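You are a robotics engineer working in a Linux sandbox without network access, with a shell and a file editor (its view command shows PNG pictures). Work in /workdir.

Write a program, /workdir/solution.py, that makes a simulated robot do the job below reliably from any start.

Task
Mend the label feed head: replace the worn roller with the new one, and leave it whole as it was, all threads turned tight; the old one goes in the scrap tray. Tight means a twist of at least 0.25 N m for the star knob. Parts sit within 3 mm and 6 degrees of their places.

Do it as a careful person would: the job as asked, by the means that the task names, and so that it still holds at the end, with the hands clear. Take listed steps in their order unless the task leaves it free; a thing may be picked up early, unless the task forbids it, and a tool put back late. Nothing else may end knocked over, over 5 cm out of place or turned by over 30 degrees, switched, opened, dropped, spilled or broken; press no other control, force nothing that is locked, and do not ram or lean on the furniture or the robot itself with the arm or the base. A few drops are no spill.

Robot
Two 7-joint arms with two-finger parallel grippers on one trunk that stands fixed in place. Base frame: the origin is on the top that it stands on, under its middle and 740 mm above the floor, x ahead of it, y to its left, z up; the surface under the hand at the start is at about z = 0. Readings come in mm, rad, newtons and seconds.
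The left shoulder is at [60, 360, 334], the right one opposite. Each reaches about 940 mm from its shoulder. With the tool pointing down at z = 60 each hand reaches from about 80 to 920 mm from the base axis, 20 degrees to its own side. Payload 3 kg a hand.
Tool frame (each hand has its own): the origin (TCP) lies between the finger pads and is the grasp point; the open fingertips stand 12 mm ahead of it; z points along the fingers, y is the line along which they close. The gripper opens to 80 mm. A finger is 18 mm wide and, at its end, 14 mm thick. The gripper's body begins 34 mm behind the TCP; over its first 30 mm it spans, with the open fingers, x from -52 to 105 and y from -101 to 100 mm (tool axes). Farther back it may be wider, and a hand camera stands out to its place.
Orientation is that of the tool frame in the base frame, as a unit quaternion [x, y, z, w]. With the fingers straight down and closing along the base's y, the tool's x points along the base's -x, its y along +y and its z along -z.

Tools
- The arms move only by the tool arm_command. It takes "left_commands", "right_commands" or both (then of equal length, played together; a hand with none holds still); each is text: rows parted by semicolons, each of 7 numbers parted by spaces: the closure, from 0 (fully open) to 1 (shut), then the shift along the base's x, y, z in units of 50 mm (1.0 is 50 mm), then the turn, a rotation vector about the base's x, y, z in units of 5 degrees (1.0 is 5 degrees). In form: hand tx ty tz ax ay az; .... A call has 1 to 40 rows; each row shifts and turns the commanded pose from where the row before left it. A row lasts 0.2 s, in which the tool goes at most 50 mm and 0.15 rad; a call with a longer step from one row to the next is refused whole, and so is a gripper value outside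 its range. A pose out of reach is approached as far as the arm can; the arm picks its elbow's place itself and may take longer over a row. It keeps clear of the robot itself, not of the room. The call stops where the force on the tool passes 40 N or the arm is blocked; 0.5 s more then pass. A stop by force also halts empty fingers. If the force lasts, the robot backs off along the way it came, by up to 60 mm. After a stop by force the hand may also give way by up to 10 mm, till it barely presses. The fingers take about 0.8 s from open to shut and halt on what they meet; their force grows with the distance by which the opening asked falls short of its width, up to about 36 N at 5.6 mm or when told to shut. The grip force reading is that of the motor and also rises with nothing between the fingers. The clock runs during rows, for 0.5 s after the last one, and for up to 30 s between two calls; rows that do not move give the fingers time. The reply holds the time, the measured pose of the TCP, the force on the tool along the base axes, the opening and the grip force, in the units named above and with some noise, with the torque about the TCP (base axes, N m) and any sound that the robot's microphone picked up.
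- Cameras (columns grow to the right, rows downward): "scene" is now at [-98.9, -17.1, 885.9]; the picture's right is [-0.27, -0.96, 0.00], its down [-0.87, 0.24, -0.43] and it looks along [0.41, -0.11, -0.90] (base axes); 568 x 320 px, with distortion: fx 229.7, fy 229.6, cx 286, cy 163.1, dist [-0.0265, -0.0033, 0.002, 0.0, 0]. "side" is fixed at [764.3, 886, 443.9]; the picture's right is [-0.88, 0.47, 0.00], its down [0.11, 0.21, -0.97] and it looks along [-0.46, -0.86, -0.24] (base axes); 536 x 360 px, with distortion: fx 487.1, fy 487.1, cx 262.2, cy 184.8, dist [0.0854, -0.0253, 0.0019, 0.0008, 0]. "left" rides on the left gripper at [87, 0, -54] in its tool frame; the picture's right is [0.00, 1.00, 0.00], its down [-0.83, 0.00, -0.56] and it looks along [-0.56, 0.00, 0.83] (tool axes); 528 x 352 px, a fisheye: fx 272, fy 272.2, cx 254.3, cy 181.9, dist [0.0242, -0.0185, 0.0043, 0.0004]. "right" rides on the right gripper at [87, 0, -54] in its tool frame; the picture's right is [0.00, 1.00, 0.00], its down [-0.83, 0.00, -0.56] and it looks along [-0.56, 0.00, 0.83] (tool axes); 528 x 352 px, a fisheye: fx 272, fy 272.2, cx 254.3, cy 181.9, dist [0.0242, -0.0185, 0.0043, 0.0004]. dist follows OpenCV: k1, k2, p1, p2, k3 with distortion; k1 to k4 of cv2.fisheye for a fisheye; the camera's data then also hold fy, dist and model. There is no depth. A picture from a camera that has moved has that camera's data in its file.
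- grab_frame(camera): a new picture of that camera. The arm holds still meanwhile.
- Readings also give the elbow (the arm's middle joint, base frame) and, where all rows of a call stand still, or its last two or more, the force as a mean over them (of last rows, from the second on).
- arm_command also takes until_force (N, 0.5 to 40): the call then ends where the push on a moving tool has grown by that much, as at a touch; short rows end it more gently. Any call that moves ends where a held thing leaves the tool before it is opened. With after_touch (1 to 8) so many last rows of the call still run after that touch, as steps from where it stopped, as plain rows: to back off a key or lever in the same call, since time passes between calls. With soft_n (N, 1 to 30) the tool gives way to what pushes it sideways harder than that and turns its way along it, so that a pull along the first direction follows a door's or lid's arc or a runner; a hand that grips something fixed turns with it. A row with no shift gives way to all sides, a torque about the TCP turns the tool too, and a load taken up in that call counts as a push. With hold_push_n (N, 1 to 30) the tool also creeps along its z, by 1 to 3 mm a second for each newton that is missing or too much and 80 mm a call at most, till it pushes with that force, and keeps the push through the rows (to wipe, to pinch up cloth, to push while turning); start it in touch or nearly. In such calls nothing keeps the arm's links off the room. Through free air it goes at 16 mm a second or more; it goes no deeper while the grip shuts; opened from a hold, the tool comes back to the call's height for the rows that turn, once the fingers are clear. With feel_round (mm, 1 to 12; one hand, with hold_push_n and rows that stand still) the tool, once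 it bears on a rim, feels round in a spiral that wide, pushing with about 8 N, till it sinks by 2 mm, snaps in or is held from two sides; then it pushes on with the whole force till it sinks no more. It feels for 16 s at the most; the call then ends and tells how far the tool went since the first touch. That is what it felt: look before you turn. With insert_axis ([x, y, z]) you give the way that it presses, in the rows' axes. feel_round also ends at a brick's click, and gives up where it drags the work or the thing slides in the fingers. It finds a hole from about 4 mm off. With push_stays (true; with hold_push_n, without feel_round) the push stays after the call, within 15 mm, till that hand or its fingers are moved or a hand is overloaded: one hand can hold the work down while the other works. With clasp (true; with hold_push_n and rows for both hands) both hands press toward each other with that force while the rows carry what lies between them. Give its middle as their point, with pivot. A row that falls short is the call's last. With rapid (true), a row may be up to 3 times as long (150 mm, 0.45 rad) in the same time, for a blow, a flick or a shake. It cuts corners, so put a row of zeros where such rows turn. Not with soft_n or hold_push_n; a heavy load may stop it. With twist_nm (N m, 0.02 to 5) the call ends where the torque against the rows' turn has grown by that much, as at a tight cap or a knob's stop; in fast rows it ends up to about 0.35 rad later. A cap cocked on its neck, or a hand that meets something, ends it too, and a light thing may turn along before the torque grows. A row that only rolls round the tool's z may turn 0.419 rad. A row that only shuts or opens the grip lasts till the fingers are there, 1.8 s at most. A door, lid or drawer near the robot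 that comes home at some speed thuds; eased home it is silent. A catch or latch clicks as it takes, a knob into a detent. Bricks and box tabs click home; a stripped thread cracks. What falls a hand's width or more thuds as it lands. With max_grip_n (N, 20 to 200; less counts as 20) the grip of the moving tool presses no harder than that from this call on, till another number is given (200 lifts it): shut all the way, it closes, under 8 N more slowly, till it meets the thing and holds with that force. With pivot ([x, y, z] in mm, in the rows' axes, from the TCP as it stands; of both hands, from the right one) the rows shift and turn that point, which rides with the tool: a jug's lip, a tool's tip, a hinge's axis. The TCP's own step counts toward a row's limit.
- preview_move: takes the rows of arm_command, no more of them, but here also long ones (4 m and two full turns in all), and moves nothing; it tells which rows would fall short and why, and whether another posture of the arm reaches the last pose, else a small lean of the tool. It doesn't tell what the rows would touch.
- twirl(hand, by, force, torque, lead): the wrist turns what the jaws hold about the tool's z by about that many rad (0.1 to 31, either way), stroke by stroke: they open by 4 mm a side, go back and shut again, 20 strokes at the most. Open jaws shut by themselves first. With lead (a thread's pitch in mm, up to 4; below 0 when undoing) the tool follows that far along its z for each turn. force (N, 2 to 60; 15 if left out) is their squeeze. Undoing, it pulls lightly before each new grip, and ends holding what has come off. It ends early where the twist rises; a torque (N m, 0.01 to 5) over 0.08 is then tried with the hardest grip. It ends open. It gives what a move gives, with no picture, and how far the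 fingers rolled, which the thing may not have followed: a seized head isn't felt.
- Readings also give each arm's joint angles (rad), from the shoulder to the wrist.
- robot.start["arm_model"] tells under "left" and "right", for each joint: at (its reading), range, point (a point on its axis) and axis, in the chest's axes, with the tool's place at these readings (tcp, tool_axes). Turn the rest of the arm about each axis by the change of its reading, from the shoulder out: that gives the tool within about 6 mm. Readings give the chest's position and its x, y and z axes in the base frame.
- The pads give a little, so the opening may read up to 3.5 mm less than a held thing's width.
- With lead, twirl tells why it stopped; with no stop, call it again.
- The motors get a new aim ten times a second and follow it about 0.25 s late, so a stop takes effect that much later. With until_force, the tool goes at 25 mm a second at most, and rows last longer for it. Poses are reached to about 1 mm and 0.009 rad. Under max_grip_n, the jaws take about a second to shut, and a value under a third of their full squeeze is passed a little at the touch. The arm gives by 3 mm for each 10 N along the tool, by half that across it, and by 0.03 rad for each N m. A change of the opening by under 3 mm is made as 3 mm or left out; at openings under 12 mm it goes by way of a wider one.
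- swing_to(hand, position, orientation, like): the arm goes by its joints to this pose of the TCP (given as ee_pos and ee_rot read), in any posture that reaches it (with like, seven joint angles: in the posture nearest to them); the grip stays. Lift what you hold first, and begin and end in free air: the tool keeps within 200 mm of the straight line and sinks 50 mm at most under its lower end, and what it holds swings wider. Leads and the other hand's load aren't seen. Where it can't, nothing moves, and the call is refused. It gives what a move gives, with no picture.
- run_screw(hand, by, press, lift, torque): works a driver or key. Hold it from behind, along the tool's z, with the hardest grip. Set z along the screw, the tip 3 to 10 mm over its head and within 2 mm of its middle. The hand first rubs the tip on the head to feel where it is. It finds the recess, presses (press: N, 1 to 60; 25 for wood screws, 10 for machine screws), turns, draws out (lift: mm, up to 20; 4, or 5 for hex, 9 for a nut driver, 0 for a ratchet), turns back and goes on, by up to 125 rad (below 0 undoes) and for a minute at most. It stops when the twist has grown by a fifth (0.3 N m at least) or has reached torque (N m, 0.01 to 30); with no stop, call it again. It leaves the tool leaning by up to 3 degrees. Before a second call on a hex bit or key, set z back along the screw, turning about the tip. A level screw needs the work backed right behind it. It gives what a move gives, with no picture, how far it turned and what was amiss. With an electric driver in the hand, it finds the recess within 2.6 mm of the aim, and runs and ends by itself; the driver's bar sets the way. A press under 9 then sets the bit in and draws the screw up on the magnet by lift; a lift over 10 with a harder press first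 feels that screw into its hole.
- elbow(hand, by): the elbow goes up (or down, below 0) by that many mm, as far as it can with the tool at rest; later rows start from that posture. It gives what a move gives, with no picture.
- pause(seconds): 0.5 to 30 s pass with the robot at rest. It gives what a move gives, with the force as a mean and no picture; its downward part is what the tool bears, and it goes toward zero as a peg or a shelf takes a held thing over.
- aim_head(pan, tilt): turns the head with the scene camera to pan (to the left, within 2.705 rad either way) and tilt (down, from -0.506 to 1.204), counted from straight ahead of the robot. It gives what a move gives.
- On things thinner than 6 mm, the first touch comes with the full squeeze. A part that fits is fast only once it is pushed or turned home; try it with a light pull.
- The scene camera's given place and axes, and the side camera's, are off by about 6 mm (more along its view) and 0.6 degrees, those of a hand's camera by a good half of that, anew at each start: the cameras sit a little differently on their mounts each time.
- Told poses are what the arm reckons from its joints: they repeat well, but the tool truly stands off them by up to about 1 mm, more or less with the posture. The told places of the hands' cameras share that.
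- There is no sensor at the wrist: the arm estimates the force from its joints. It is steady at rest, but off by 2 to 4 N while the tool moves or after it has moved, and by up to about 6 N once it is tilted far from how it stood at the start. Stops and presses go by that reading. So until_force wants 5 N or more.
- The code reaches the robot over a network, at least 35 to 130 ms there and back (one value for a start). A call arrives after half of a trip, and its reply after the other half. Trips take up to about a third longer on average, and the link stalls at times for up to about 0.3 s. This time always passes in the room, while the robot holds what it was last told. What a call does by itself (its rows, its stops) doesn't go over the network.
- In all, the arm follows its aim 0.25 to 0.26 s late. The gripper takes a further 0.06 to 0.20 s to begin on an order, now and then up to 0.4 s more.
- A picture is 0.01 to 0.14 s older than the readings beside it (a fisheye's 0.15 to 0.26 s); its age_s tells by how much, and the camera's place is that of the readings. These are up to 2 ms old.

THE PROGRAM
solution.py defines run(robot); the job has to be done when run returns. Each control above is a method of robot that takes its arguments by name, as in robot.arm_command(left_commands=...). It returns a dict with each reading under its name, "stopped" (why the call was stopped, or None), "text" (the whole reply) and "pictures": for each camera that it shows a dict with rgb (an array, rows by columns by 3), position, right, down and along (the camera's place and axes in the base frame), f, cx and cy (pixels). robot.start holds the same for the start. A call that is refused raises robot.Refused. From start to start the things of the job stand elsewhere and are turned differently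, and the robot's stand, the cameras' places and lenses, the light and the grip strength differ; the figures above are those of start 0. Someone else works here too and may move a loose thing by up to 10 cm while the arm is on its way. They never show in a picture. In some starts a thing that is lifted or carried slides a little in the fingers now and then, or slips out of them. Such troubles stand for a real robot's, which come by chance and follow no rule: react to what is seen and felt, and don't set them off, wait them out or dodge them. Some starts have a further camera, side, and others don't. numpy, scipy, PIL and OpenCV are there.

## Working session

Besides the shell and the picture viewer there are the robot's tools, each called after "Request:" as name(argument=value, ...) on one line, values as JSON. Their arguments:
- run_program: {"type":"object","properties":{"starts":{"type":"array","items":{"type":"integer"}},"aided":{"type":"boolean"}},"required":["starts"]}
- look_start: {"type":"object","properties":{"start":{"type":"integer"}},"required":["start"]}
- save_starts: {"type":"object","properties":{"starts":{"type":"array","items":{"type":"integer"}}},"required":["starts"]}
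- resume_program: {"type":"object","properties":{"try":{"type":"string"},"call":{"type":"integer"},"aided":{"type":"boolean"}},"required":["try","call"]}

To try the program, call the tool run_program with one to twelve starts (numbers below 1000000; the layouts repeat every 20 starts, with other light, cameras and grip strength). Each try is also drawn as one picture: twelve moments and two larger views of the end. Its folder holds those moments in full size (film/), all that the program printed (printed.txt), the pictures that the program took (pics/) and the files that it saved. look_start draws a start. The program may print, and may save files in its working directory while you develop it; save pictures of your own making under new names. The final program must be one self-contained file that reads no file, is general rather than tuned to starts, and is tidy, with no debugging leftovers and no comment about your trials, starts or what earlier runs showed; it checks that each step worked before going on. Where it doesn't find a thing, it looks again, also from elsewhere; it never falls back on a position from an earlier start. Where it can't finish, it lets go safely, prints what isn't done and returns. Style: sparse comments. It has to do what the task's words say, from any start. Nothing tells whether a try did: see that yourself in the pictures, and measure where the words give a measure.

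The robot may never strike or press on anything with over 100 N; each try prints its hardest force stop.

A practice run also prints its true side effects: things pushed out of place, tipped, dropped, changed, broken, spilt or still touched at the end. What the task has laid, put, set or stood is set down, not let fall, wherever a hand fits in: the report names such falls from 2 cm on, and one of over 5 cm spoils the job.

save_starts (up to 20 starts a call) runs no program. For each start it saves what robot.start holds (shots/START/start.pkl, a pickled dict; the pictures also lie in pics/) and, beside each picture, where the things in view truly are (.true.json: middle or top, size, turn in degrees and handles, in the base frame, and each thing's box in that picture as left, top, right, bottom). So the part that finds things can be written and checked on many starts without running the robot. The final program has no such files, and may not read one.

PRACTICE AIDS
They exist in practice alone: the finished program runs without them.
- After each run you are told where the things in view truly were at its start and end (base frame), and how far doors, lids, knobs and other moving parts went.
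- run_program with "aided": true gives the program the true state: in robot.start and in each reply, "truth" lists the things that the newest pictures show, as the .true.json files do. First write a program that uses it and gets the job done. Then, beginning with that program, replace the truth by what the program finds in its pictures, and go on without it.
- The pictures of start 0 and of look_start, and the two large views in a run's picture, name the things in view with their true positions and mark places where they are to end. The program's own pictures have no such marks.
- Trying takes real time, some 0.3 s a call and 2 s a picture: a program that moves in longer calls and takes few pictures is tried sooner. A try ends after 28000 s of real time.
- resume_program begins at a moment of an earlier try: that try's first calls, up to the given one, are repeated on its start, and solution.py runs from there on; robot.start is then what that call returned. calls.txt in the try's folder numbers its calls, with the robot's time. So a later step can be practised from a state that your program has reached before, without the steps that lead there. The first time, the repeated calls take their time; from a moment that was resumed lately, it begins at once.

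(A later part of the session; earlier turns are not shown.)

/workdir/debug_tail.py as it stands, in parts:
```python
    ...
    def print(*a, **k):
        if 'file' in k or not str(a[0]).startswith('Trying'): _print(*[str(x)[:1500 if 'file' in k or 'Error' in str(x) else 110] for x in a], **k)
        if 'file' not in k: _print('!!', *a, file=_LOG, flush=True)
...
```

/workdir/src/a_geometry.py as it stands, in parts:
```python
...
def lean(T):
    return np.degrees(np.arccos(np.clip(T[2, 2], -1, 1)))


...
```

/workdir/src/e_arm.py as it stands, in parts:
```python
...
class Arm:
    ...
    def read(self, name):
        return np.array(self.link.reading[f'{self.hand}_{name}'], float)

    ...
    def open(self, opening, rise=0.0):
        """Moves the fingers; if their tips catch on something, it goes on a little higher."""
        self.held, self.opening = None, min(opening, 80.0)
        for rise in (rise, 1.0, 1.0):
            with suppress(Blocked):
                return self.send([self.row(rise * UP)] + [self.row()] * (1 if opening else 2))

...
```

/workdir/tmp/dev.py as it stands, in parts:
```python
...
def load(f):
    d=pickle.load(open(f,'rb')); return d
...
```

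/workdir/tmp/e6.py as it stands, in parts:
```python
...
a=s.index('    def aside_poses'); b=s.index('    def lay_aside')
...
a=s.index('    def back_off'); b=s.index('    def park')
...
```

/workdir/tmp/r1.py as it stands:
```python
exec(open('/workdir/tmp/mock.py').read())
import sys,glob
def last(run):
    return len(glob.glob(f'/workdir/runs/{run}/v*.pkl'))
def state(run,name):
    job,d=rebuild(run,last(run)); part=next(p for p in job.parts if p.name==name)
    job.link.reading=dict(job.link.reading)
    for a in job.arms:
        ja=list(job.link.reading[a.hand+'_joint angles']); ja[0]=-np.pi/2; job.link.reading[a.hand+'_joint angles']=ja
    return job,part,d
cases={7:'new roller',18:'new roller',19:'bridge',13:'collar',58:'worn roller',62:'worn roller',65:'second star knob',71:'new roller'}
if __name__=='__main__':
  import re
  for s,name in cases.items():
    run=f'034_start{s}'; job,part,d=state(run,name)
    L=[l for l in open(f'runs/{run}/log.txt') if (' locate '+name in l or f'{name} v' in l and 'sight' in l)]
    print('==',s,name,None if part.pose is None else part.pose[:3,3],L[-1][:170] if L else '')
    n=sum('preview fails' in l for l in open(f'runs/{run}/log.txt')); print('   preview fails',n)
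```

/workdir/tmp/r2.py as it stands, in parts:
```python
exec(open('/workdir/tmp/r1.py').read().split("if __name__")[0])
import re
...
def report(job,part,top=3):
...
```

View /workdir/runs/035_start59/film.png

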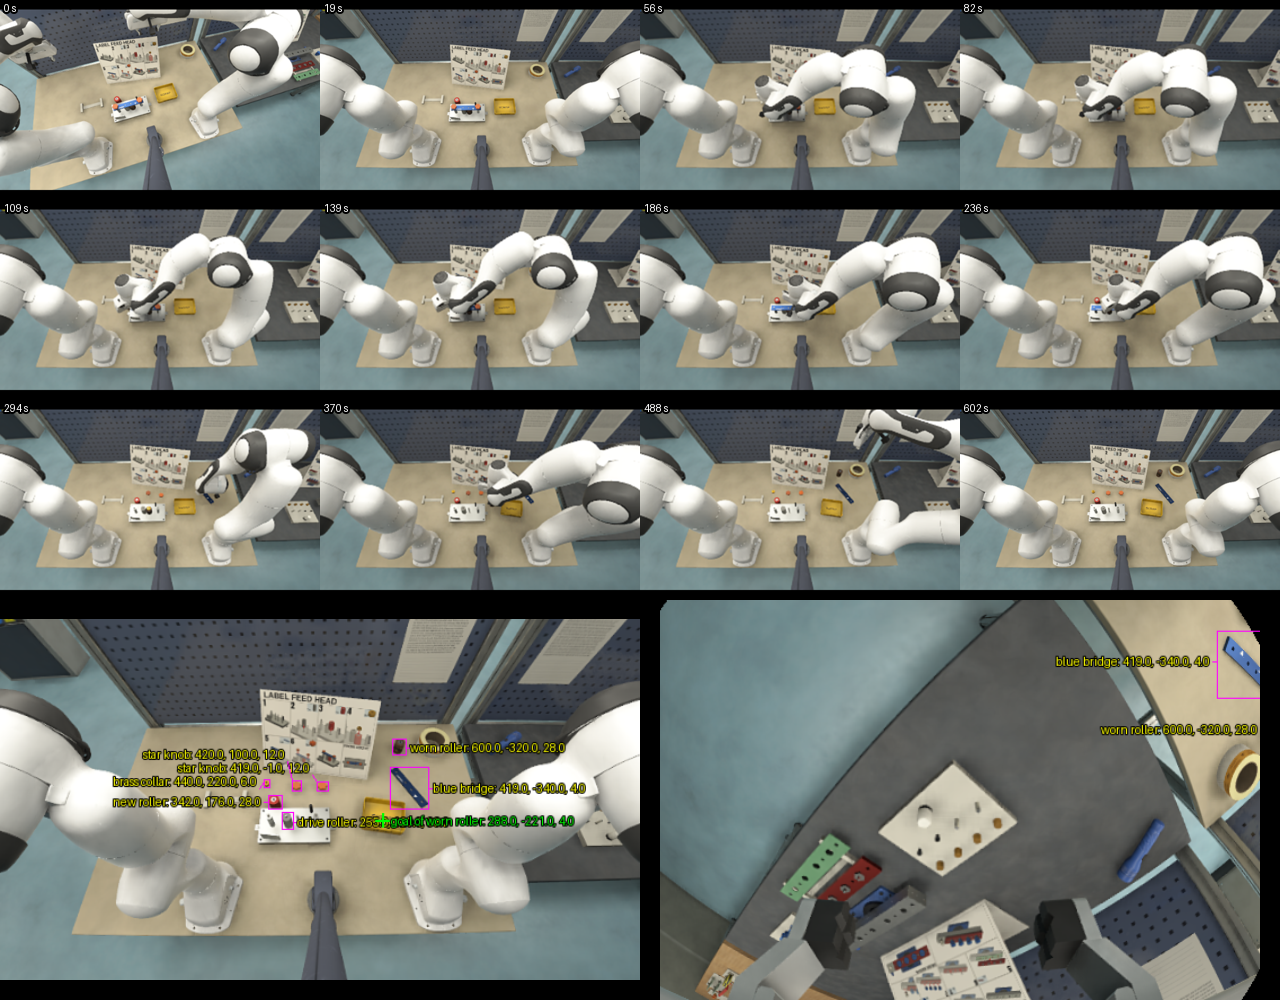

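```bash
cd /workdir && f() { grep -v 't=[0-9.]* \(previ\|swing\|aim_h\|pause\)' runs/035_start$1/log.txt | grep -A$3 "$2" | grep -v 'arm_c.*Mz=[-0-9.]* *\(q.*\)\?$' | grep -v 'travel.* \(15.\|260\)\.[0-9 ]*\] yaw' | cut -c1-165; }; f 13 'take_off bridge' 400 | head -78
```

```text
  > take_off bridge t=348.6
  > pull_off bridge t=348.6
    travel right  v022 -> [255.1 100.1 145. ] yaw [90.1  0.   0. ] twist -22
  > lay_aside right right t=366.3
    measure_hold  v023 None hold [-0.1  0.  -0.4] y179.9 l0.2 at [255.6  99.9 131.1] y-89.9 l0.0 | true [255.0, 99.0, 135.0] y-90.0 l0 err [0.6 0.9 0.1] q [0.95]
    stance right v023 [-0.  -0.   0.2] y0.0 l0.2
      t=373.1 arm_c r n=40  p=[255.2, 100.4, 211.3] w=0.0 F=[0.1, -1.0, -0.6] Mz=-0.15 ['stopped in row 4 : the held thing left the tool']
!! Trying again: the bridge slipped out of the fingers.
  > take_off bridge t=374.3
  > search bridge t=374.3
    travel right  v024 -> [293.1 102.  134. ] yaw [233.2   0.    0. ] twist 125
    travel right  v025 -> [293.1 102.  134. ] yaw [148.2   0.    0. ] twist 40
    travel right  v026 -> [293.1 102.  134. ] yaw [38.2  0.   0. ] twist -70
    travel right  v027 -> [259.6  55.9 242.9] yaw [234.4   0.    0. ] twist 125
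    travel right  v028 -> [259.6  55.9 242.9] yaw [149.4   0.    0. ] twist 40
    travel right  v029 -> [259.6  55.9 242.9] yaw [39.4  0.   0. ] twist -70
    locate bridge v030 near [253.1  92.1  84.6] -> [255.1 100.6  97.5] y-90.4 l0.0 | true [255.0, 100.0, 102.0] y-90.0 l0 err [ 0.1  0.6 -0.5] q (0.44, 0.7, 15)
  > pull_off bridge t=412.1
    travel right  v030 -> [255.1 100.1 145. ] yaw [90.1  0.   0. ] twist -22
  > lay_aside right right t=432.0
    measure_hold  v031 None hold [0.6 0.  0.7] y-180.0 l0.4 at [254.8 100.7 131.3] y-89.9 l0.3 | true [255.0, 100.0, 135.0] y-90.0 l0 err [-0.2  0.7  0.3] q [0.96]
    stance right v031 [-0.  -0.   0.6] y0.0 l0.4
!! dropping bridge [254.7 100.5 306.9] y-90.0 l0.4
!! Trying again: the bridge slipped out of the fingers.
  > take_off bridge t=445.8
  > search bridge t=445.8
    travel right  v032 -> [293.1 101.6 134. ] yaw [178.2   0.    0. ] twist 70
    travel right  v033 -> [293.1 101.6 134. ] yaw [68.2  0.   0. ] twist -40
    travel right  v034 -> [293.1 101.6 134. ] yaw [-16.8   0.    0. ] twist -125
    travel right  v035 -> [262.1  53.  241.3] yaw [178.9   0.    0. ] twist 70
    travel right  v036 -> [262.1  53.  241.3] yaw [68.9  0.   0. ] twist -40
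    travel right  v037 -> [262.1  53.  241.3] yaw [-16.1   0.    0. ] twist -125
    locate bridge v038 near [256.1  89.2  91.1] -> [255.3 100.3  97.7] y-90.4 l0.0 | true [255.0, 100.0, 102.0] y-90.0 l0 err [ 0.3  0.3 -0.3] q (0.58, 0.74, 15)
  > pull_off bridge t=482.0
    travel right  v038 -> [255.1 100.1 145. ] yaw [90.1  0.   0. ] twist -22
  > lay_aside right right t=505.4
    measure_hold  v039 None hold [0.5 0.  0. ] y179.8 l0.3 at [254.3 100.2 130.8] y-90.2 l0.2 | true [254.0, 100.0, 135.0] y-90.0 l0 err [ 0.3  0.2 -0.2] q [0.96]
    stance right v039 [ 0.  -0.   0.5] y-0.0 l0.3
    travel right  v039 -> [ 479.6 -400.3   45.3] yaw [30.3 -0.  -0. ] twist -9
  > set_down right bridge  t=523.1
    measure_hold  v040 None hold [0.7 0.1 0.1] y179.8 l0.3 at [ 478.8 -400.5   30.6] y-149.7 l0.4 | true [478.0, -401.0, 35.0] y-150.0 l0 err [ 0.8  0.5 -0.4] q [0.8
      t=524.9 arm_c r n=4  p=[479.9, -399.9, 21.8] w=31.2 F=[0.6, -1.6, 1.4] Mz=-0.2 ['the right forearm leant on something, up to 4 N']
    sight right bridge v041 True [ 479.9 -399.6    0. ] y-150.2 l0.0 | true [480.0, -400.0, 4.0] y-150.0 l0 err [-0.1  0.4  0. ] q [0.97, 0.07, 0.06, 0.73, 0.06, 0.0
  > take_off collar t=528.9
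  > pull_off collar t=528.9
    travel right  v041 -> [255.1  83.6 133. ] yaw [110.1   0.    0. ] twist -1
  > lay_aside right right t=548.8
    measure_hold  v042 None hold [ 0.5 -0.1  0.5] y160.0 l0.4 at [254.8  83.6 119.3] y-89.9 l0.4 | true [255.0, 83.0, 125.0] y-92.0 l0 err [-0.2  0.6  0.3] q [0.94]
    stance right v042 [0.  0.  0.5] y0.0 l0.4
    travel right  v042 -> [280.1 300.4  44. ] yaw [260.1  -0.   -0. ] twist 144
  > set_down right collar  t=560.9
    measure_hold  v043 None hold [-0.   0.1  0.8] y160.0 l0.2 at [280.1 299.6  30.9] y59.7 l0.0 | true [280.0, 300.0, 37.0] y58.0 l0 err [ 0.1 -0.4 -0.1] q [0.97]
    sight right collar v044 True [279.9 299.8  -0. ] y60.1 l0.0 | true [280.0, 300.0, 6.0] y59.0 l0 err [-0.1 -0.2 -0. ] q [0.95]
  > scrap  t=567.0
  > pull_off worn roller t=567.0
    travel right  v044 -> [255.1  83.6 133. ] yaw [130.1   0.    0. ] twist 19
    measure_hold  v045 None hold [ 0.4  0.  -0.3] y140.0 l0.2 at [254.7  83.8 119.1] y-89.9 l0.3 | true [255.0, 83.0, 147.0] y-90.0 l0 err [-0.4  0.7  0.1] q [0.79]
    travel right  v045 -> [ 295.3 -171.5  129.3] yaw [20.  -0.   0.2] twist -64
    sight right scrap tray v046 True [ 301.8 -169.4   -0. ] y89.3 l0.0 | true [300.0, -170.0, 19.0] y-90.0 l0 err [ 1.8  0.6 -0. ] q [0.59, 0.61, 0.58]
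  > set_down right worn roller  t=593.8
    measure_hold  v047 None hold [-0.2  0.1  0.2] y140.0 l0.7 at [ 296.3 -171.1   79. ] y160.0 l0.7 | true [295.0, -172.0, 106.0] y160.0 l0 err [1.  0.7 1. ] q [0.91
      t=598.3 arm_c r n=5 {'until_force': 6} p=[295.8, -171.3, 54.6] w=39.1 F=[1.4, -1.7, 0.0] Mz=-0.25 ['stopped in row 5 : changed by as much as was asked']
    sight right worn roller v048 True [ 295.7 -171.6    4. ] y159.9 l0.0 | true [295.0, -172.0, 32.0] y160.0 l0 err [0.7 0.4 0. ] q [0.95]
  > put_back new roller t=602.0
  > put_on new roller t=602.0
  > pick right new roller t=602.0
    travel right  v048 -> [148.4 161.6  84. ] yaw [210.   0.   0.] twist 85
    sight right new roller v049 True [150.2 161.1  -0. ] y-0.0 l0.0 | true [150.0, 161.0, 28.0] y-85.0 l0 err [ 0.2  0.1 -0. ] q [1.0]
    measure_hold  v050 None hold [-0.1  0.1  0.3] y150.2 l0.1 at [149.9 160.8  25.2] y0.0 l0.2 | true [150.0, 161.0, 53.0] y-85.0 l0 err [-0.2 -0.1  0.2] q [0.98]
!! dropping new roller [236.5  97.7 132.4] y-65.0 l0.5
      t=626.2 arm_c r n=2  p=[236.3, 98.1, 182.1] w=51.6 F=[0.2, -0.6, 0.4] Mz=-0.3 ['heard: thud']
!! Trying again: the new roller slipped out of the fingers.
  > put_back new roller t=628.3
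  > put_on new roller t=628.3
  > search new roller t=628.3
    locate new roller v054 near [145.9 126.5  27.5] -> [145.7 126.7  -0. ] y0.4 l0.0 | true [146.0, 126.0, 28.0] y-7.0 l180 err [-0.3  0.7 -0. ] q (0.98, 1.0, 10)
  > pick right new roller t=650.9
    travel right  v054 -> [145.7 126.7  84. ] yaw [140.4   0.    0. ] twist 15
```

```bash
cd /workdir && f() { grep -v 't=[0-9.]* \(previ\|swing\|aim_h\|pause\)' runs/035_start$1/log.txt | grep -A$3 "$2" | grep -v 'arm_c.*Mz=[-0-9.]* *\(q.*\)\?$' | grep -v 'travel.* \(15.\|260\)\.[0-9 ]*\] yaw' | cut -c1-175; }; f 13 'pick right new roller t=650' 2000 | grep -v 'travel\|> put\|> search' | awk '/not where it was/{n++} n<2||n>8{print}' | head -60
```

```text
  > pick right new roller t=650.9
    sight right new roller v055 True [145.7 126.9  -0.1] y0.4 l0.0 | true [146.0, 126.0, 28.0] y-7.0 l180 err [-0.3  0.9 -0.1] q [0.99]
    measure_hold  v056 None hold [0.8 0.1 0.2] y-140.0 l0.2 at [145.  126.9  25. ] y0.4 l0.3 | true [146.0, 126.0, 53.0] y-7.0 l179 err [-0.9  1.   0. ] q [0.81]
    measure_hold  v057 None hold [0.8 0.1 0.2] y-140.0 l0.3 at [255.1  84.2 119. ] y-9.6 l0.2 | true [255.0, 83.0, 147.0] y-17.0 l180 err [ 0.2  1.1 -0. ] q [0.81]
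      t=683.3 arm_c r n=3 {'until_force': 8} p=[255.3, 83.8, 78.7] w=39.6 F=[0.8, -1.9, 1.0] Mz=-0.2 ['stopped in row 3 : changed by as much as was asked']
  > pick right collar t=687.8
    sight right collar v058 True [279.9 299.8  -0. ] y60.1 l0.0 | true [280.0, 300.0, 6.0] y59.0 l0 err [-0.1 -0.2 -0. ] q [0.96]
    measure_hold  v059 None hold [-0.   0.1  0.3] y159.9 l0.5 at [279.6 299.8  25.6] y59.9 l0.3 | true [279.0, 300.0, 32.0] y58.0 l0 err [ 0.6 -0.2 -0.4] q [0.97]
    measure_hold  v060 None hold [ 0.1 -0.   0.3] y159.9 l1.1 at [254.8  83.3 118.8] y-90.2 l1.0 | true [255.0, 83.0, 125.0] y-92.0 l0 err [-0.2  0.4 -0.2] q [0.97]
      t=716.3 arm_c r n=15 {'until_force': 8} p=[255.1, 83.6, 99.1] w=21.4 F=[0.8, -1.5, 2.5] Mz=-0.17 ['stopped in row 14 : changed by as much as was asked']
  > pick right bridge t=720.6
    sight right bridge v061 True [ 480.  -399.6    0.1] y-150.1 l0.0 | true [480.0, -400.0, 4.0] y-150.0 l0 err [0.  0.4 0.1] q [0.97, 0.05, 0.07, 0.74, 0.05, 0.06]
    measure_hold  v062 None hold [ 0.2  0.1 -0. ] y179.8 l0.1 at [ 480.4 -399.1   24.8] y-149.9 l0.1 | true [480.0, -399.0, 29.0] y-150.0 l0 err [ 0.4 -0.1 -0.2] q [0.87]
      t=755.6 arm_c r n=16  p=[256.0, 99.5, 200.4] w=0.0 F=[1.0, -1.0, 2.0] Mz=-0.21 ['stopped in row 12 : the held thing left the tool']
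!! Trying again: the bridge slipped out of the fingers.
    locate bridge v066 near [183.8 115.9  21. ] -> [170.3  90.9  37.2] y-131.9 l106.1 | true [168.0, 94.0, 37.0] y-132.0 l107 err [-0.4 -0.4 -0.9] q (0.46, 0.66, 15)
  > pick right bridge t=778.0
    sight right bridge v067 False None  q [0.37, 0.16, 0.36, 0.36, 0.22, 0.35]
!! Trying again: the bridge is not where it was.
    locate bridge v071 near [169.6 101.8  14.6] -> [170.3  91.1  37.7] y-131.6 l106.5 | true [168.0, 94.0, 37.0] y-132.0 l107 err [-0.4 -0.2 -0.5] q (0.58, 0.64, 15)
  > pick right bridge t=822.4
    sight right bridge v072 False None  q [0.36, 0.39, 0.18, 0.39, 0.4, 0.23]
!! Trying again: the bridge is not where it was.
    locate bridge v111 near [175.5 109.7  12.3] -> [170.6  91.2  37.4] y-131.7 l106.4 | true [168.0, 94.0, 37.0] y-132.0 l107 err [-0.1 -0.1 -0.7] q (0.42, 0.59, 15)
  > pick right bridge t=1184.5
    sight right bridge v112 True [168.2  88.9  38.2] y-134.0 l106.4 | true [168.0, 94.0, 37.0] y-132.0 l107 err [-2.7 -2.5  0. ] q [0.37, 0.45, 0.16, 0.36, 0.45, 0.2]
    measure_hold  v113 None hold [-28.9  10.9 -12.3] y179.9 l90.1 at [171.7  92.3  62.5] y-134.0 l106.4 | true [168.0, 93.0, 61.0] y-134.0 l107 err [1.1 2.1 0.4] q [0.92]
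  > lay_aside right right t=1209.2
    measure_hold  v114 None hold [-28.6  10.9 -11.8] y179.9 l90.1 at [171.6  92.4  63.1] y-133.8 l106.4 | true [168.0, 93.0, 61.0] y-134.0 l107 err [1.  2.3 1. ] q [0.94]
    stance right v114 [ 0.   3.7 16. ] y-0.2 l68.1
  > set_down right bridge  t=1226.0
    measure_hold  v115 None hold [-29.   10.8 -12.2] y-180.0 l90.1 at [ 402.2 -457.8   45.4] y-59.9 l68.5 | true [400.0, -461.0, 47.0] y-60.0 l68 err [-1.   1.4 -0.1] q [1.0]
    locate bridge v119 near [ 396.3 -442.8    4.9] -> [ 406.1 -458.7   -0.3] y-56.5 l0.0 | true [406.0, -458.0, 4.0] y-57.0 l0 err [ 0.1 -0.7 -0.3] q (0.72, 0.91, 15)
  > pick right bridge t=1256.3
    sight right bridge v120 True [ 405.8 -458.4    0.1] y-56.5 l0.0 | true [406.0, -458.0, 4.0] y-57.0 l0 err [-0.2 -0.4  0.1] q [0.95, 0.09, 0.07, 0.68, 0.06, 0.06]
    measure_hold  v121 None hold [-0.1  0.1 -0.1] y-179.6 l0.4 at [ 406.  -458.1   24.7] y-56.5 l0.1 | true [406.0, -458.0, 29.0] y-57.0 l0 err [-0.  -0.1 -0.3] q [0.86]
    measure_hold  v122 None hold [-0.2  0.  -2.8] y-179.8 l0.3 at [256.3  99.7 128.9] y-90.3 l0.0 | true [256.0, 99.0, 133.0] y-90.0 l0 err [ 0.3  0.7 -0.1] q [0.89]
      t=1302.5 arm_c r n=14 {'until_force': 8} p=[255.5, 101.2, 115.3] w=31.2 F=[-0.2, -2.0, 4.7] Mz=-0.27 ['stopped in row 14 : changed by as much as was asked']
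  > screw_on first star knob t=1306.4
  > pick right first star knob t=1306.4
    sight right first star knob v123 True [399.9 220.4  -0. ] y45.0 l0.0 | true [399.0, 220.0, 12.0] y45.0 l0 err [ 0.9  0.4 -0.7] q [0.79, 0.79, 0.79]
    measure_hold  v124 None hold [-0.6  0.   0.2] y60.2 l0.9 at [399.5 220.6  25.4] y45.1 l0.8 | true [399.0, 221.0, 37.0] y45.0 l0 err [ 0.6 -0.4 -0.3] q [0.81]
    measure_hold  v125 None hold [-0.1  0.  -0.2] y60.3 l0.6 at [254.6 178.6 130.5] y149.9 l0.3 | true [255.0, 178.0, 142.0] y150.0 l1 err [-0.3  0.5 -0.2] q [0.73]
      t=1330.5 arm_c r n=10 {'until_force': 8} p=[255.0, 179.0, 133.0] w=31.3 F=[1.3, -0.5, 1.6] Mz=-0.21 ['stopped in row 6 : changed by as much as was asked']
      t=1424.5 arm_c r n=12 {'twist_nm': 0.35} p=[254.5, 178.2, 124.4] w=31.3 F=[-0.7, 1.3, -0.7] Mz=-0.39 ['stopped in row 3 : the torque grew by the amount asked']
    measure_hold  v126 None hold [-0.6  0.1  1.3] y-60.2 l0.4 at [255.2 178.2 106.1] y126.7 l0.3 | true [255.0, 178.0, 117.0] y127.0 l0 err [0.1 0.2 0.4] q [0.8]
      t=1444.0 twirl r n=1 {'by': 3, 'force': 30, 'lead': 1.25, 'torque': 0.6} p=[255.2, 178.4, 125.7] w=48.4 F=[1.3, -1.0, -0.6] Mz=-0.17 ['fingers rolled: 0.017', 'strokes: 
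  > screw_on second star knob t=1446.7
  > pick right second star knob t=1446.7
    sight right second star knob v127 True [ 400.5 -357.3    0. ] y-56.6 l0.0 | true [400.0, -358.0, 12.0] y-176.0 l0 err [ 0.5  0.7 -0.7] q [0.81, 0.8, 0.81]
    measure_hold  v128 None hold [0.5 0.1 1. ] y-120.2 l1.5 at [ 400.9 -357.5   25. ] y-56.5 l1.0 | true [401.0, -357.0, 36.0] y-176.0 l0 err [-0.  -0.3  0.3] q [0.75]
    measure_hold  v129 None hold [0.7 0.1 1. ] y-120.5 l1.0 at [256.4  21.5 131.8] y-30.4 l0.5 | true [256.0, 21.0, 143.0] y-150.0 l1 err [0.3 0.4 0.1] q [0.81]
      t=1482.0 arm_c r n=10 {'until_force': 8} p=[255.3, 22.0, 132.1] w=31.1 F=[0.9, -0.1, 1.1] Mz=-0.18 ['stopped in row 6 : changed by as much as was asked']
      t=1578.7 arm_c r n=12 {'twist_nm': 0.35} p=[255.4, 22.3, 125.9] w=31.2 F=[0.0, -1.8, -0.7] Mz=-0.77 ['stopped in row 3 : the torque grew by the amount asked']
    measure_hold  v130 None hold [ 0.6  0.  -0.8] y120.1 l0.2 at [254.6  22.3 105.6] y-60.3 l0.5 | true [255.0, 22.0, 117.0] y180.0 l0 err [-0.3  0.3 -0.1] q [0.75]
      t=1597.9 twirl r n=1 {'by': 3, 'force': 30, 'lead': 1.25, 'torque': 0.6} p=[255.3, 22.4, 125.7] w=48.4 F=[0.4, 0.5, -0.9] Mz=-0.23 ['fingers rolled: 0.017', 'strokes: 2'
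  > inspect  t=1600.7
!! The feed head is mended.
  > withdraw  t=1604.4 q (0.22, 0.95, 9)
!! robot time 1617.7 real 2471 pictures 131
```

```bash
cd /workdir && f() { grep -v 't=[0-9.]* \(previ\|swing\|aim_h\|pause\)' runs/035_start$1/log.txt | grep -A$3 "$2" | grep -v 'arm_c.*Mz=[-0-9.]* *\(q.*\)\?$' | grep -v 'travel.* \(15.\|260\|330\|420\)\.[0-9 ]*\] yaw' | cut -c1-165; }; f 47 '!! dropping worn' 2000 | grep -v '> scrap\|> withdraw\|preview fails\|measure_hold' | head -40; for s in 18 19 58 62 65 76; do echo == $s; grep -h '!!' runs/035_start$s/log.txt | grep -v 'plan\|robot time\|slipped\|mended' | sed 's/!! Trying again: //; s/left\|right/X/' | cut -c1-70 | uniq -c | tr -s ' ' | tr '\n' ';'; echo; done
python - <<'EOF'
import cv2,numpy as np,pickle
ims=[pickle.load(open(f'/workdir/runs/035_start71/v{n:03d}.pkl','rb'))['pic']['rgb'][::-1,::-1,::-1] for n in (16,17,18)]
cv2.imwrite('/workdir/tmp/a.png',np.hstack(ims))
EOF
```

```text
!! dropping worn roller [312.7 -25.2 145. ] y-113.8 l0.5
!! Trying again: the worn roller slipped out of the fingers.
  > search worn roller t=444.3
    travel right  v030 -> [ 407.2 -126.8  258. ] yaw [148.9   0.    0. ] twist 70
    travel right  v031 -> [ 407.2 -126.8  258. ] yaw [38.9  0.   0. ] twist -40
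    travel right  v032 -> [ 407.2 -126.8  208. ] yaw [-46.1   0.    0. ] twist -125
    locate worn roller v033 near [ 424.3 -133.9   11.6] -> [ 426.4 -159.7   19.3] y3.6 l89.8 | true [425.0, -132.0, 20.0] y-177.0 l90 err [-0.3  0.2 -0.6] q (0.35, 0
    travel right  v034 -> [ 522.7 -349.9  258. ] yaw [116.2   0.    0. ] twist 70
    travel right  v035 -> [ 522.7 -349.9  258. ] yaw [6.2 0.  0. ] twist -40
    travel right  v036 -> [ 522.7 -349.9  258. ] yaw [-78.8   0.    0. ] twist -125
    travel right  v037 -> [ 670.5 -521.4  274.6] yaw [100.2   0.    0. ] twist 70
    travel right  v038 -> [ 670.5 -521.4  274.6] yaw [-9.8  0.   0. ] twist -40
    travel right  v039 -> [ 670.5 -521.4  174.6] yaw [-94.8   0.    0. ] twist -125
    locate worn roller v040 near [ 668.5 -518.3   73. ] -> None | true [425.0, -132.0, 20.0] y-177.0 l90 err [ 243.5 -386.3   81. ] q (0.18, 0.21, 10)
    travel right  v050 -> [ 658.8 -504.9  191.2] yaw [101.4   0.    0. ] twist 70
    travel right  v051 -> [ 658.8 -504.9  191.2] yaw [-8.6  0.   0. ] twist -40
    travel right  v052 -> [ 658.8 -504.9  191.2] yaw [-93.6   0.    0. ] twist -125
    locate worn roller v053 near [ 668.1 -519.5   63.5] -> None | true [425.0, -132.0, 20.0] y-177.0 l90 err [ 243.1 -387.5   71.5] q (0.17, 0.27, 10)
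    travel left  v057 -> [-97.6 617.8 296.8] yaw [146.4   0.    0. ] twist 70
    travel left  v058 -> [-97.6 617.8 296.8] yaw [36.4  0.   0. ] twist -40
    travel left  v059 -> [-97.6 617.8 296.8] yaw [-48.6   0.    0. ] twist -125
!! Trying again: the worn roller is not in sight.
  > search worn roller t=705.2
    travel right  v062 -> [ 405.7 -125.6  258. ] yaw [189.1   0.    0. ] twist 110
    travel right  v063 -> [ 405.7 -125.6  258. ] yaw [79.1  0.   0. ] twist 0
    locate worn roller v065 near [ 424.  -135.1    9.7] -> [ 423.  -103.9   19.2] y3.6 l89.0 | true [425.0, -132.0, 20.0] y-177.0 l90 err [-0.2  0.1 -0.3] q (0.71, 0
  > pick right worn roller t=890.7
!! Trying again: the right hand can not get at the worn roller.
  > pick right worn roller t=913.7
!! Trying again: the right hand can not get at the worn roller.
  > pick left worn roller t=922.0
    travel left  v065 -> [398.9   5.7 160.5] yaw [-171.3    0.     0. ] twist -80
    travel left  v066 -> [411.9 -63.1 105.5] yaw [-15.2   0.    0. ] twist 80
    calibrate q=0.86 [ 422.9 -104.1   20. ] y2.4 l89.0 mount [ 3.2 -0.3 -3.1] q [0.86]
!! Trying again: the left hand can not get at the worn roller.
  > pick left worn roller t=961.3
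!! Trying again: the left hand can not get at the worn roller.
  > pick left worn roller t=968.9
!! Trying again: the left hand can not get at the worn roller.
  > pick right worn roller t=976.6
== 18
 1 !! dropping worn roller [ 312.8 -136.1 59.9] y-132.1 l0.3; 2 the X hand can not get at the new roller.; 1 the X arm was held up: stopped in row 4 (right hand): the arm was bloc; 1 the bridge is not where it was.; 1 !! dropping second star knob [299.8 10.8 132. ] y9.4 l0.3; 4 the X hand can not get at the second star knob.;
== 19
 1 !! dropping second star knob [371. -11. 84.7] y114.3 l0.4; 1 !! dropping new roller [341.2 176.3 60.7] y-0.0 l0.5; 1 !! dropping bridge [274.9 47.7 144. ] y-96.9 l0.2;
== 58
 1 !! dropping worn roller [269.3 30.4 144. ] y-100.6 l0.1; 2 the X hand can not get at the new roller.; 1 !! dropping new roller [405.5 -56.2 77.1] y-111.1 l4.7; 1 !! dropping collar [371.3 24.8 84. ] y-153.6 l0.1;
== 62
 1 !! dropping worn roller [273.3 7.3 60.9] y-79.6 l0.8; 1 the X arm was held up: out of reach.; 1 the X arm finds no clear way.; 2 the worn roller is not where it was.; 1 !! dropping new roller [ 233.7 -202.2 132.6] y105.0 l0.3; 5 the X hand can not get at the new roller.; 1 !! dropping bridge [367. 10.4 73.5] y-59.6 l0.5;
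== 65
 1 !! dropping second star knob [433.8 -69.1 87.7] y-41.4 l108.7; 1 !! dropping worn roller [ 309.9 -170.2 137.8] y-87.5 l0.4; 1 !! dropping new roller [ 262.1 -135.1 132.3] y13.4 l0.1;
== 76
 1 !! dropping new roller [191.9 -4.8 59.9] y10.8 l0.3; 1 !! dropping collar [ 355.4 -119.2 120.6] y-45.0 l0.3; 1 !! dropping first star knob [ 447.8 -153.2 72. ] y112.8 l0.3;
```

View /workdir/tmp/a.png

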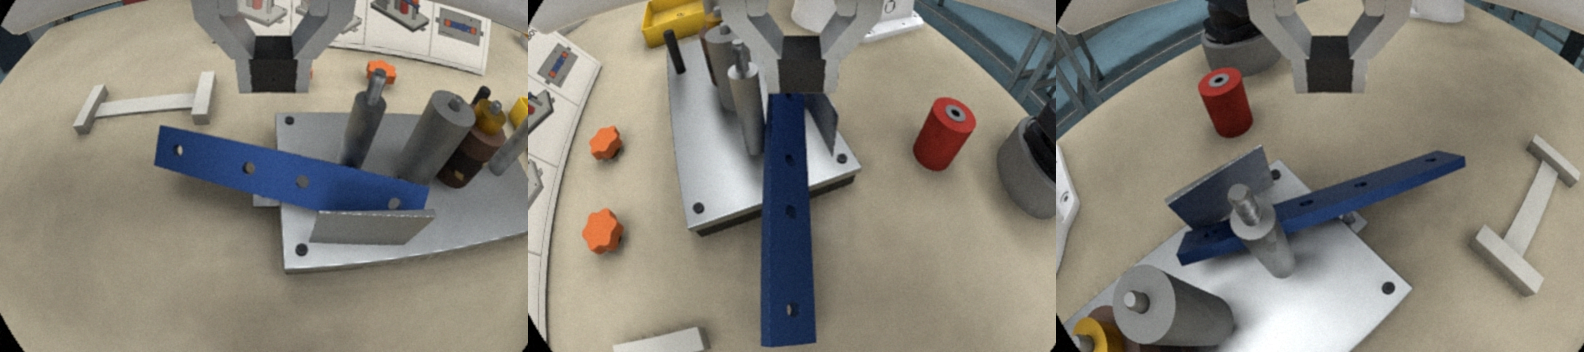

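```bash
cd /workdir && grep 'locate\|preview fails' runs/035_start71/log.txt | cut -c1-200 | head -5; f() { grep -v 't=[0-9.]* \(previ\|swing\|aim_h\|pause\)' runs/035_start$1/log.txt | grep -A$3 "$2" | grep -v 'arm_c.*Mz=[-0-9.]* *\(q.*\)\?$' | grep -v 'travel.* \(15.\|260\|330\|420\)\.[0-9 ]*\] yaw' | cut -c1-165; }; f 47 'pick right worn roller t=976' 2000 | grep -v '> scrap\|> withdraw\|preview fails\|measure_hold' | head -30; cat > tmp/r6.py <<'EOF'
exec(open('/workdir/tmp/r2.py').read().split("if __name__")[0])
job,part,d=state('035_start71','bridge'); print(part.pose, lean(part.pose)); report(job,part,2)
EOF
python tmp/r6.py
```

```text
    preview fails [ 246. -198.  195.] [ 251. -226.  195.] [ 255. -255.  195.] [ 255. -255.  195.] [-241.    0.    0.] (row 3: the arm would meet the other arm; short by 5.0 mm and 0.087 rad; NCP; it d
    preview fails [ 246. -198.  195.] [ 251. -226.  195.] [ 255. -255.  195.] [ 255. -255.  175.] [-241.    0.    0.] (row 3: the arm would meet the other arm; short by 5.0 mm and 0.087 rad; OTHER)
    preview fails [ 246. -198.  195.] [ 310. -217.  195.] [ 255. -255.  195.] [ 255. -255.  175.] [-241.    0.    0.] (row 3: the arm would meet the other arm; short by 3.0 mm and 0.017 rad; OTHER)
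    preview fails [ 246. -198.  195.] [ 389. -204.  195.] [ 255. -255.  195.] [ 255. -255.  175.] [-241.    0.    0.] (row 3: the arm would meet the other arm; short by 4.0 mm and 0.017 rad; OTHER)
    preview fails [ 246. -198.  205.] [ 251. -226.  205.] [ 255. -255.  205.] [ 255. -255.  175.] [-241.    0.    0.] (row 3: the arm would meet the other arm; short by 13.0 mm and 0.244 rad; OTHER)
  > pick right worn roller t=976.6
!! Trying again: the right hand can not get at the worn roller.
  > pick left worn roller t=984.4
!! Trying again: the left hand can not get at the worn roller.
  > pick right worn roller t=992.2
!! Trying again: the right hand can not get at the worn roller.
  > pick left worn roller t=1000.1
    travel left  v067 -> [ 422.6 -131.7   68.9] yaw [-15.   -3.9 -14.5] twist 84
    sight left worn roller v068 True [ 423.8 -103.4   20. ] y1.7 l89.0 | true [425.0, -132.0, 20.0] y-177.0 l90 err [-0.4  0.6  0.5] q [0.73]
      t=1024.8 arm_c l n=11 {'until_force': 10} p=[423.4, -131.9, 51.8] w=78.0 F=[-0.3, -0.4, 2.9] Mz=-0.1 ['stopped in row 5 : changed by as much as was asked']
!! Trying again: the fingers met something on their way to the worn roller.
  > search worn roller t=1026.1
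    travel right  v072 -> [413.9 -68.6 228.8] yaw [179.5   0.    0. ] twist 95
    travel right  v073 -> [413.9 -68.6 228.8] yaw [94.5  0.   0. ] twist 10
    travel right  v074 -> [ 427.8 -137.2  228.8] yaw [6.2 0.  0. ] twist -70
    locate worn roller v075 near [ 425.5 -135.4   21.3] -> [ 424.5 -103.7   18.7] y-176.4 l89.4 | true [427.0, -131.0, 19.0] y-177.0 l90 err [-0.8 -0.7  0. ] q (0.31
  > pick left worn roller t=1081.3
    travel left  v075 -> [ 423.3 -132.4   68.5] yaw [-165.     7.8  -29. ] twist -66
    sight left worn roller v076 True [ 424.5 -103.3   20. ] y-176.9 l89.4 | true [427.0, -131.0, 19.0] y-177.0 l90 err [-1.  -0.3  1.3] q [0.92]
  > lay_aside left right t=1124.0
    stance left v077 [ -0. -28.  20.] y-0.0 l89.9
    travel left  v077 -> [441.7 179.8  56.3] yaw [-33.8  -1.1  -1.7] twist 36
  > set_down left worn roller  t=1137.7
      t=1141.9 arm_c l n=5 {'until_force': 6} p=[442.3, 179.2, 28.2] w=57.1 F=[0.1, -0.2, 0.5] Mz=0.12 ['stopped in row 5 : changed by as much as was asked']
  > search worn roller t=1145.5
    travel left  v080 -> [450.  178.7 208. ] yaw [-109.9    0.     0. ] twist -40
    travel left  v081 -> [450.  178.7 208. ] yaw [-194.9    0.     0. ] twist -125
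    locate worn roller v082 near [445.5 178.3  12.1] -> [427.3 156.1  19.7] y-37.4 l89.9 | true [445.0, 178.0, 20.0] y143.0 l90 err [-0.7  0.3 -0.3] q (0.78, 0.81, 1
  > pick right worn roller t=1167.3
    travel right  v082 -> [444.3 178.3  68.1] yaw [-37.5   0.    0. ] twist -137Traceback (most recent call last):
  File "/workdir/tmp/r6.py", line 1, in <module>
    exec(open('/workdir/tmp/r2.py').read().split("if __name__")[0])
    ~~~~^^^^^^^^^^^^^^^^^^^^^^^^^^^^^^^^^^^^^^^^^^^^^^^^^^^^^^^^^^^
  File "<string>", line 1
    exec(open('/workdir/tmp/r1.py').read().split("
                                                 ^
SyntaxError: unterminated string literal (detected at line 1)
```

```bash
cd /workdir && python - <<'EOF'
s=open('tmp/r2.py').read().split('\n',1)[1].split("if __name__")[0]
open('tmp/rlib.py','w').write(open('tmp/r1.py').read().split("if __name__")[0]+s)
EOF
grep 'locate' runs/035_start71/log.txt | cut -c1-200 | head -3; f() { grep -v 't=[0-9.]* \(previ\|swing\|aim_h\|pause\)' runs/035_start$1/log.txt | grep -A$3 "$2" | grep -v 'arm_c.*Mz=[-0-9.]* *\(q.*\)\?$' | grep -v 'travel.* \(15.\|260\|330\|420\)\.[0-9 ]*\] yaw' | cut -c1-165; }; f 47 'pick right worn roller t=1167' 2000 | grep -v '> scrap\|> withdraw\|preview fails\|measure_hold' | head -22; cat > tmp/r6.py <<'EOF'
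exec(open('/workdir/tmp/rlib.py').read())
job,part,d=state('035_start71','bridge'); print(part.pose, lean(part.pose)); report(job,part,2)
EOF
python tmp/r6.py
```

```text
    locate bridge v018 near [255.6 -61.2  27.7] -> [245.8 -72.   42.4] y-110.4 l137.5 | true [248.0, -73.0, 40.0] y-110.0 l138 err [ 0.3 -0.1 -0.5] q (0.57, 0.74, 15)
  > pick right worn roller t=1167.3
    travel right  v082 -> [444.3 178.3  68.1] yaw [-37.5   0.    0. ] twist -137
    sight right worn roller v083 True [427.9 155.4  19.9] y-36.8 l89.9 | true [445.0, 178.0, 20.0] y143.0 l90 err [-0.3 -0.2 -0. ] q [0.94]
  > lay_aside right right t=1209.2
    stance right v085 [ -0. -28.  20.] y-0.0 l89.9
    travel right  v085 -> [ 540. -520.   57.] yaw [-60.   0.  -0.] twist -87
  > set_down right worn roller  t=1231.8
  > search worn roller t=1237.5
    locate worn roller v090 near [ 540.7 -519.8   13.5] -> [ 563.7 -504.8   20.2] y-59.2 l89.7 | true [540.0, -519.0, 20.0] y120.0 l90 err [-0.5  0.1  0.4] q (0.8, 0
  > pick right worn roller t=1257.0
    travel right  v090 -> [ 555.9 -509.3   68.3] yaw [ 30.1 -15.2  26.2] twist 2
    sight right worn roller v091 True [ 563.9 -504.8   20. ] y-59.2 l89.7 | true [540.0, -519.0, 20.0] y120.0 l90 err [-0.3  0.1  0.1] q [0.68]
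      t=1271.1 arm_c r n=11 {'until_force': 10} p=[556.9, -508.7, 35.7] w=52.8 F=[-1.6, -0.9, 1.8] Mz=0.11 ['stopped in row 9 : changed by as much as was asked']
!! Trying again: the fingers met something on their way to the worn roller.
!! Stopped, as it went wrong too often. Not done: put the worn roller in the scrap tray; put on the new roller; put on the collar; put on the bridge; tighten the fir
!! robot time 1283.1 real 2201 pictures 91
[[ -0.3  -0.7   0.6 245.8]
 [ -0.9   0.2  -0.3 -72. ]
 [  0.   -0.7  -0.7  42.4]
 [  0.    0.    0.    1. ]] 137.46786023898986
```

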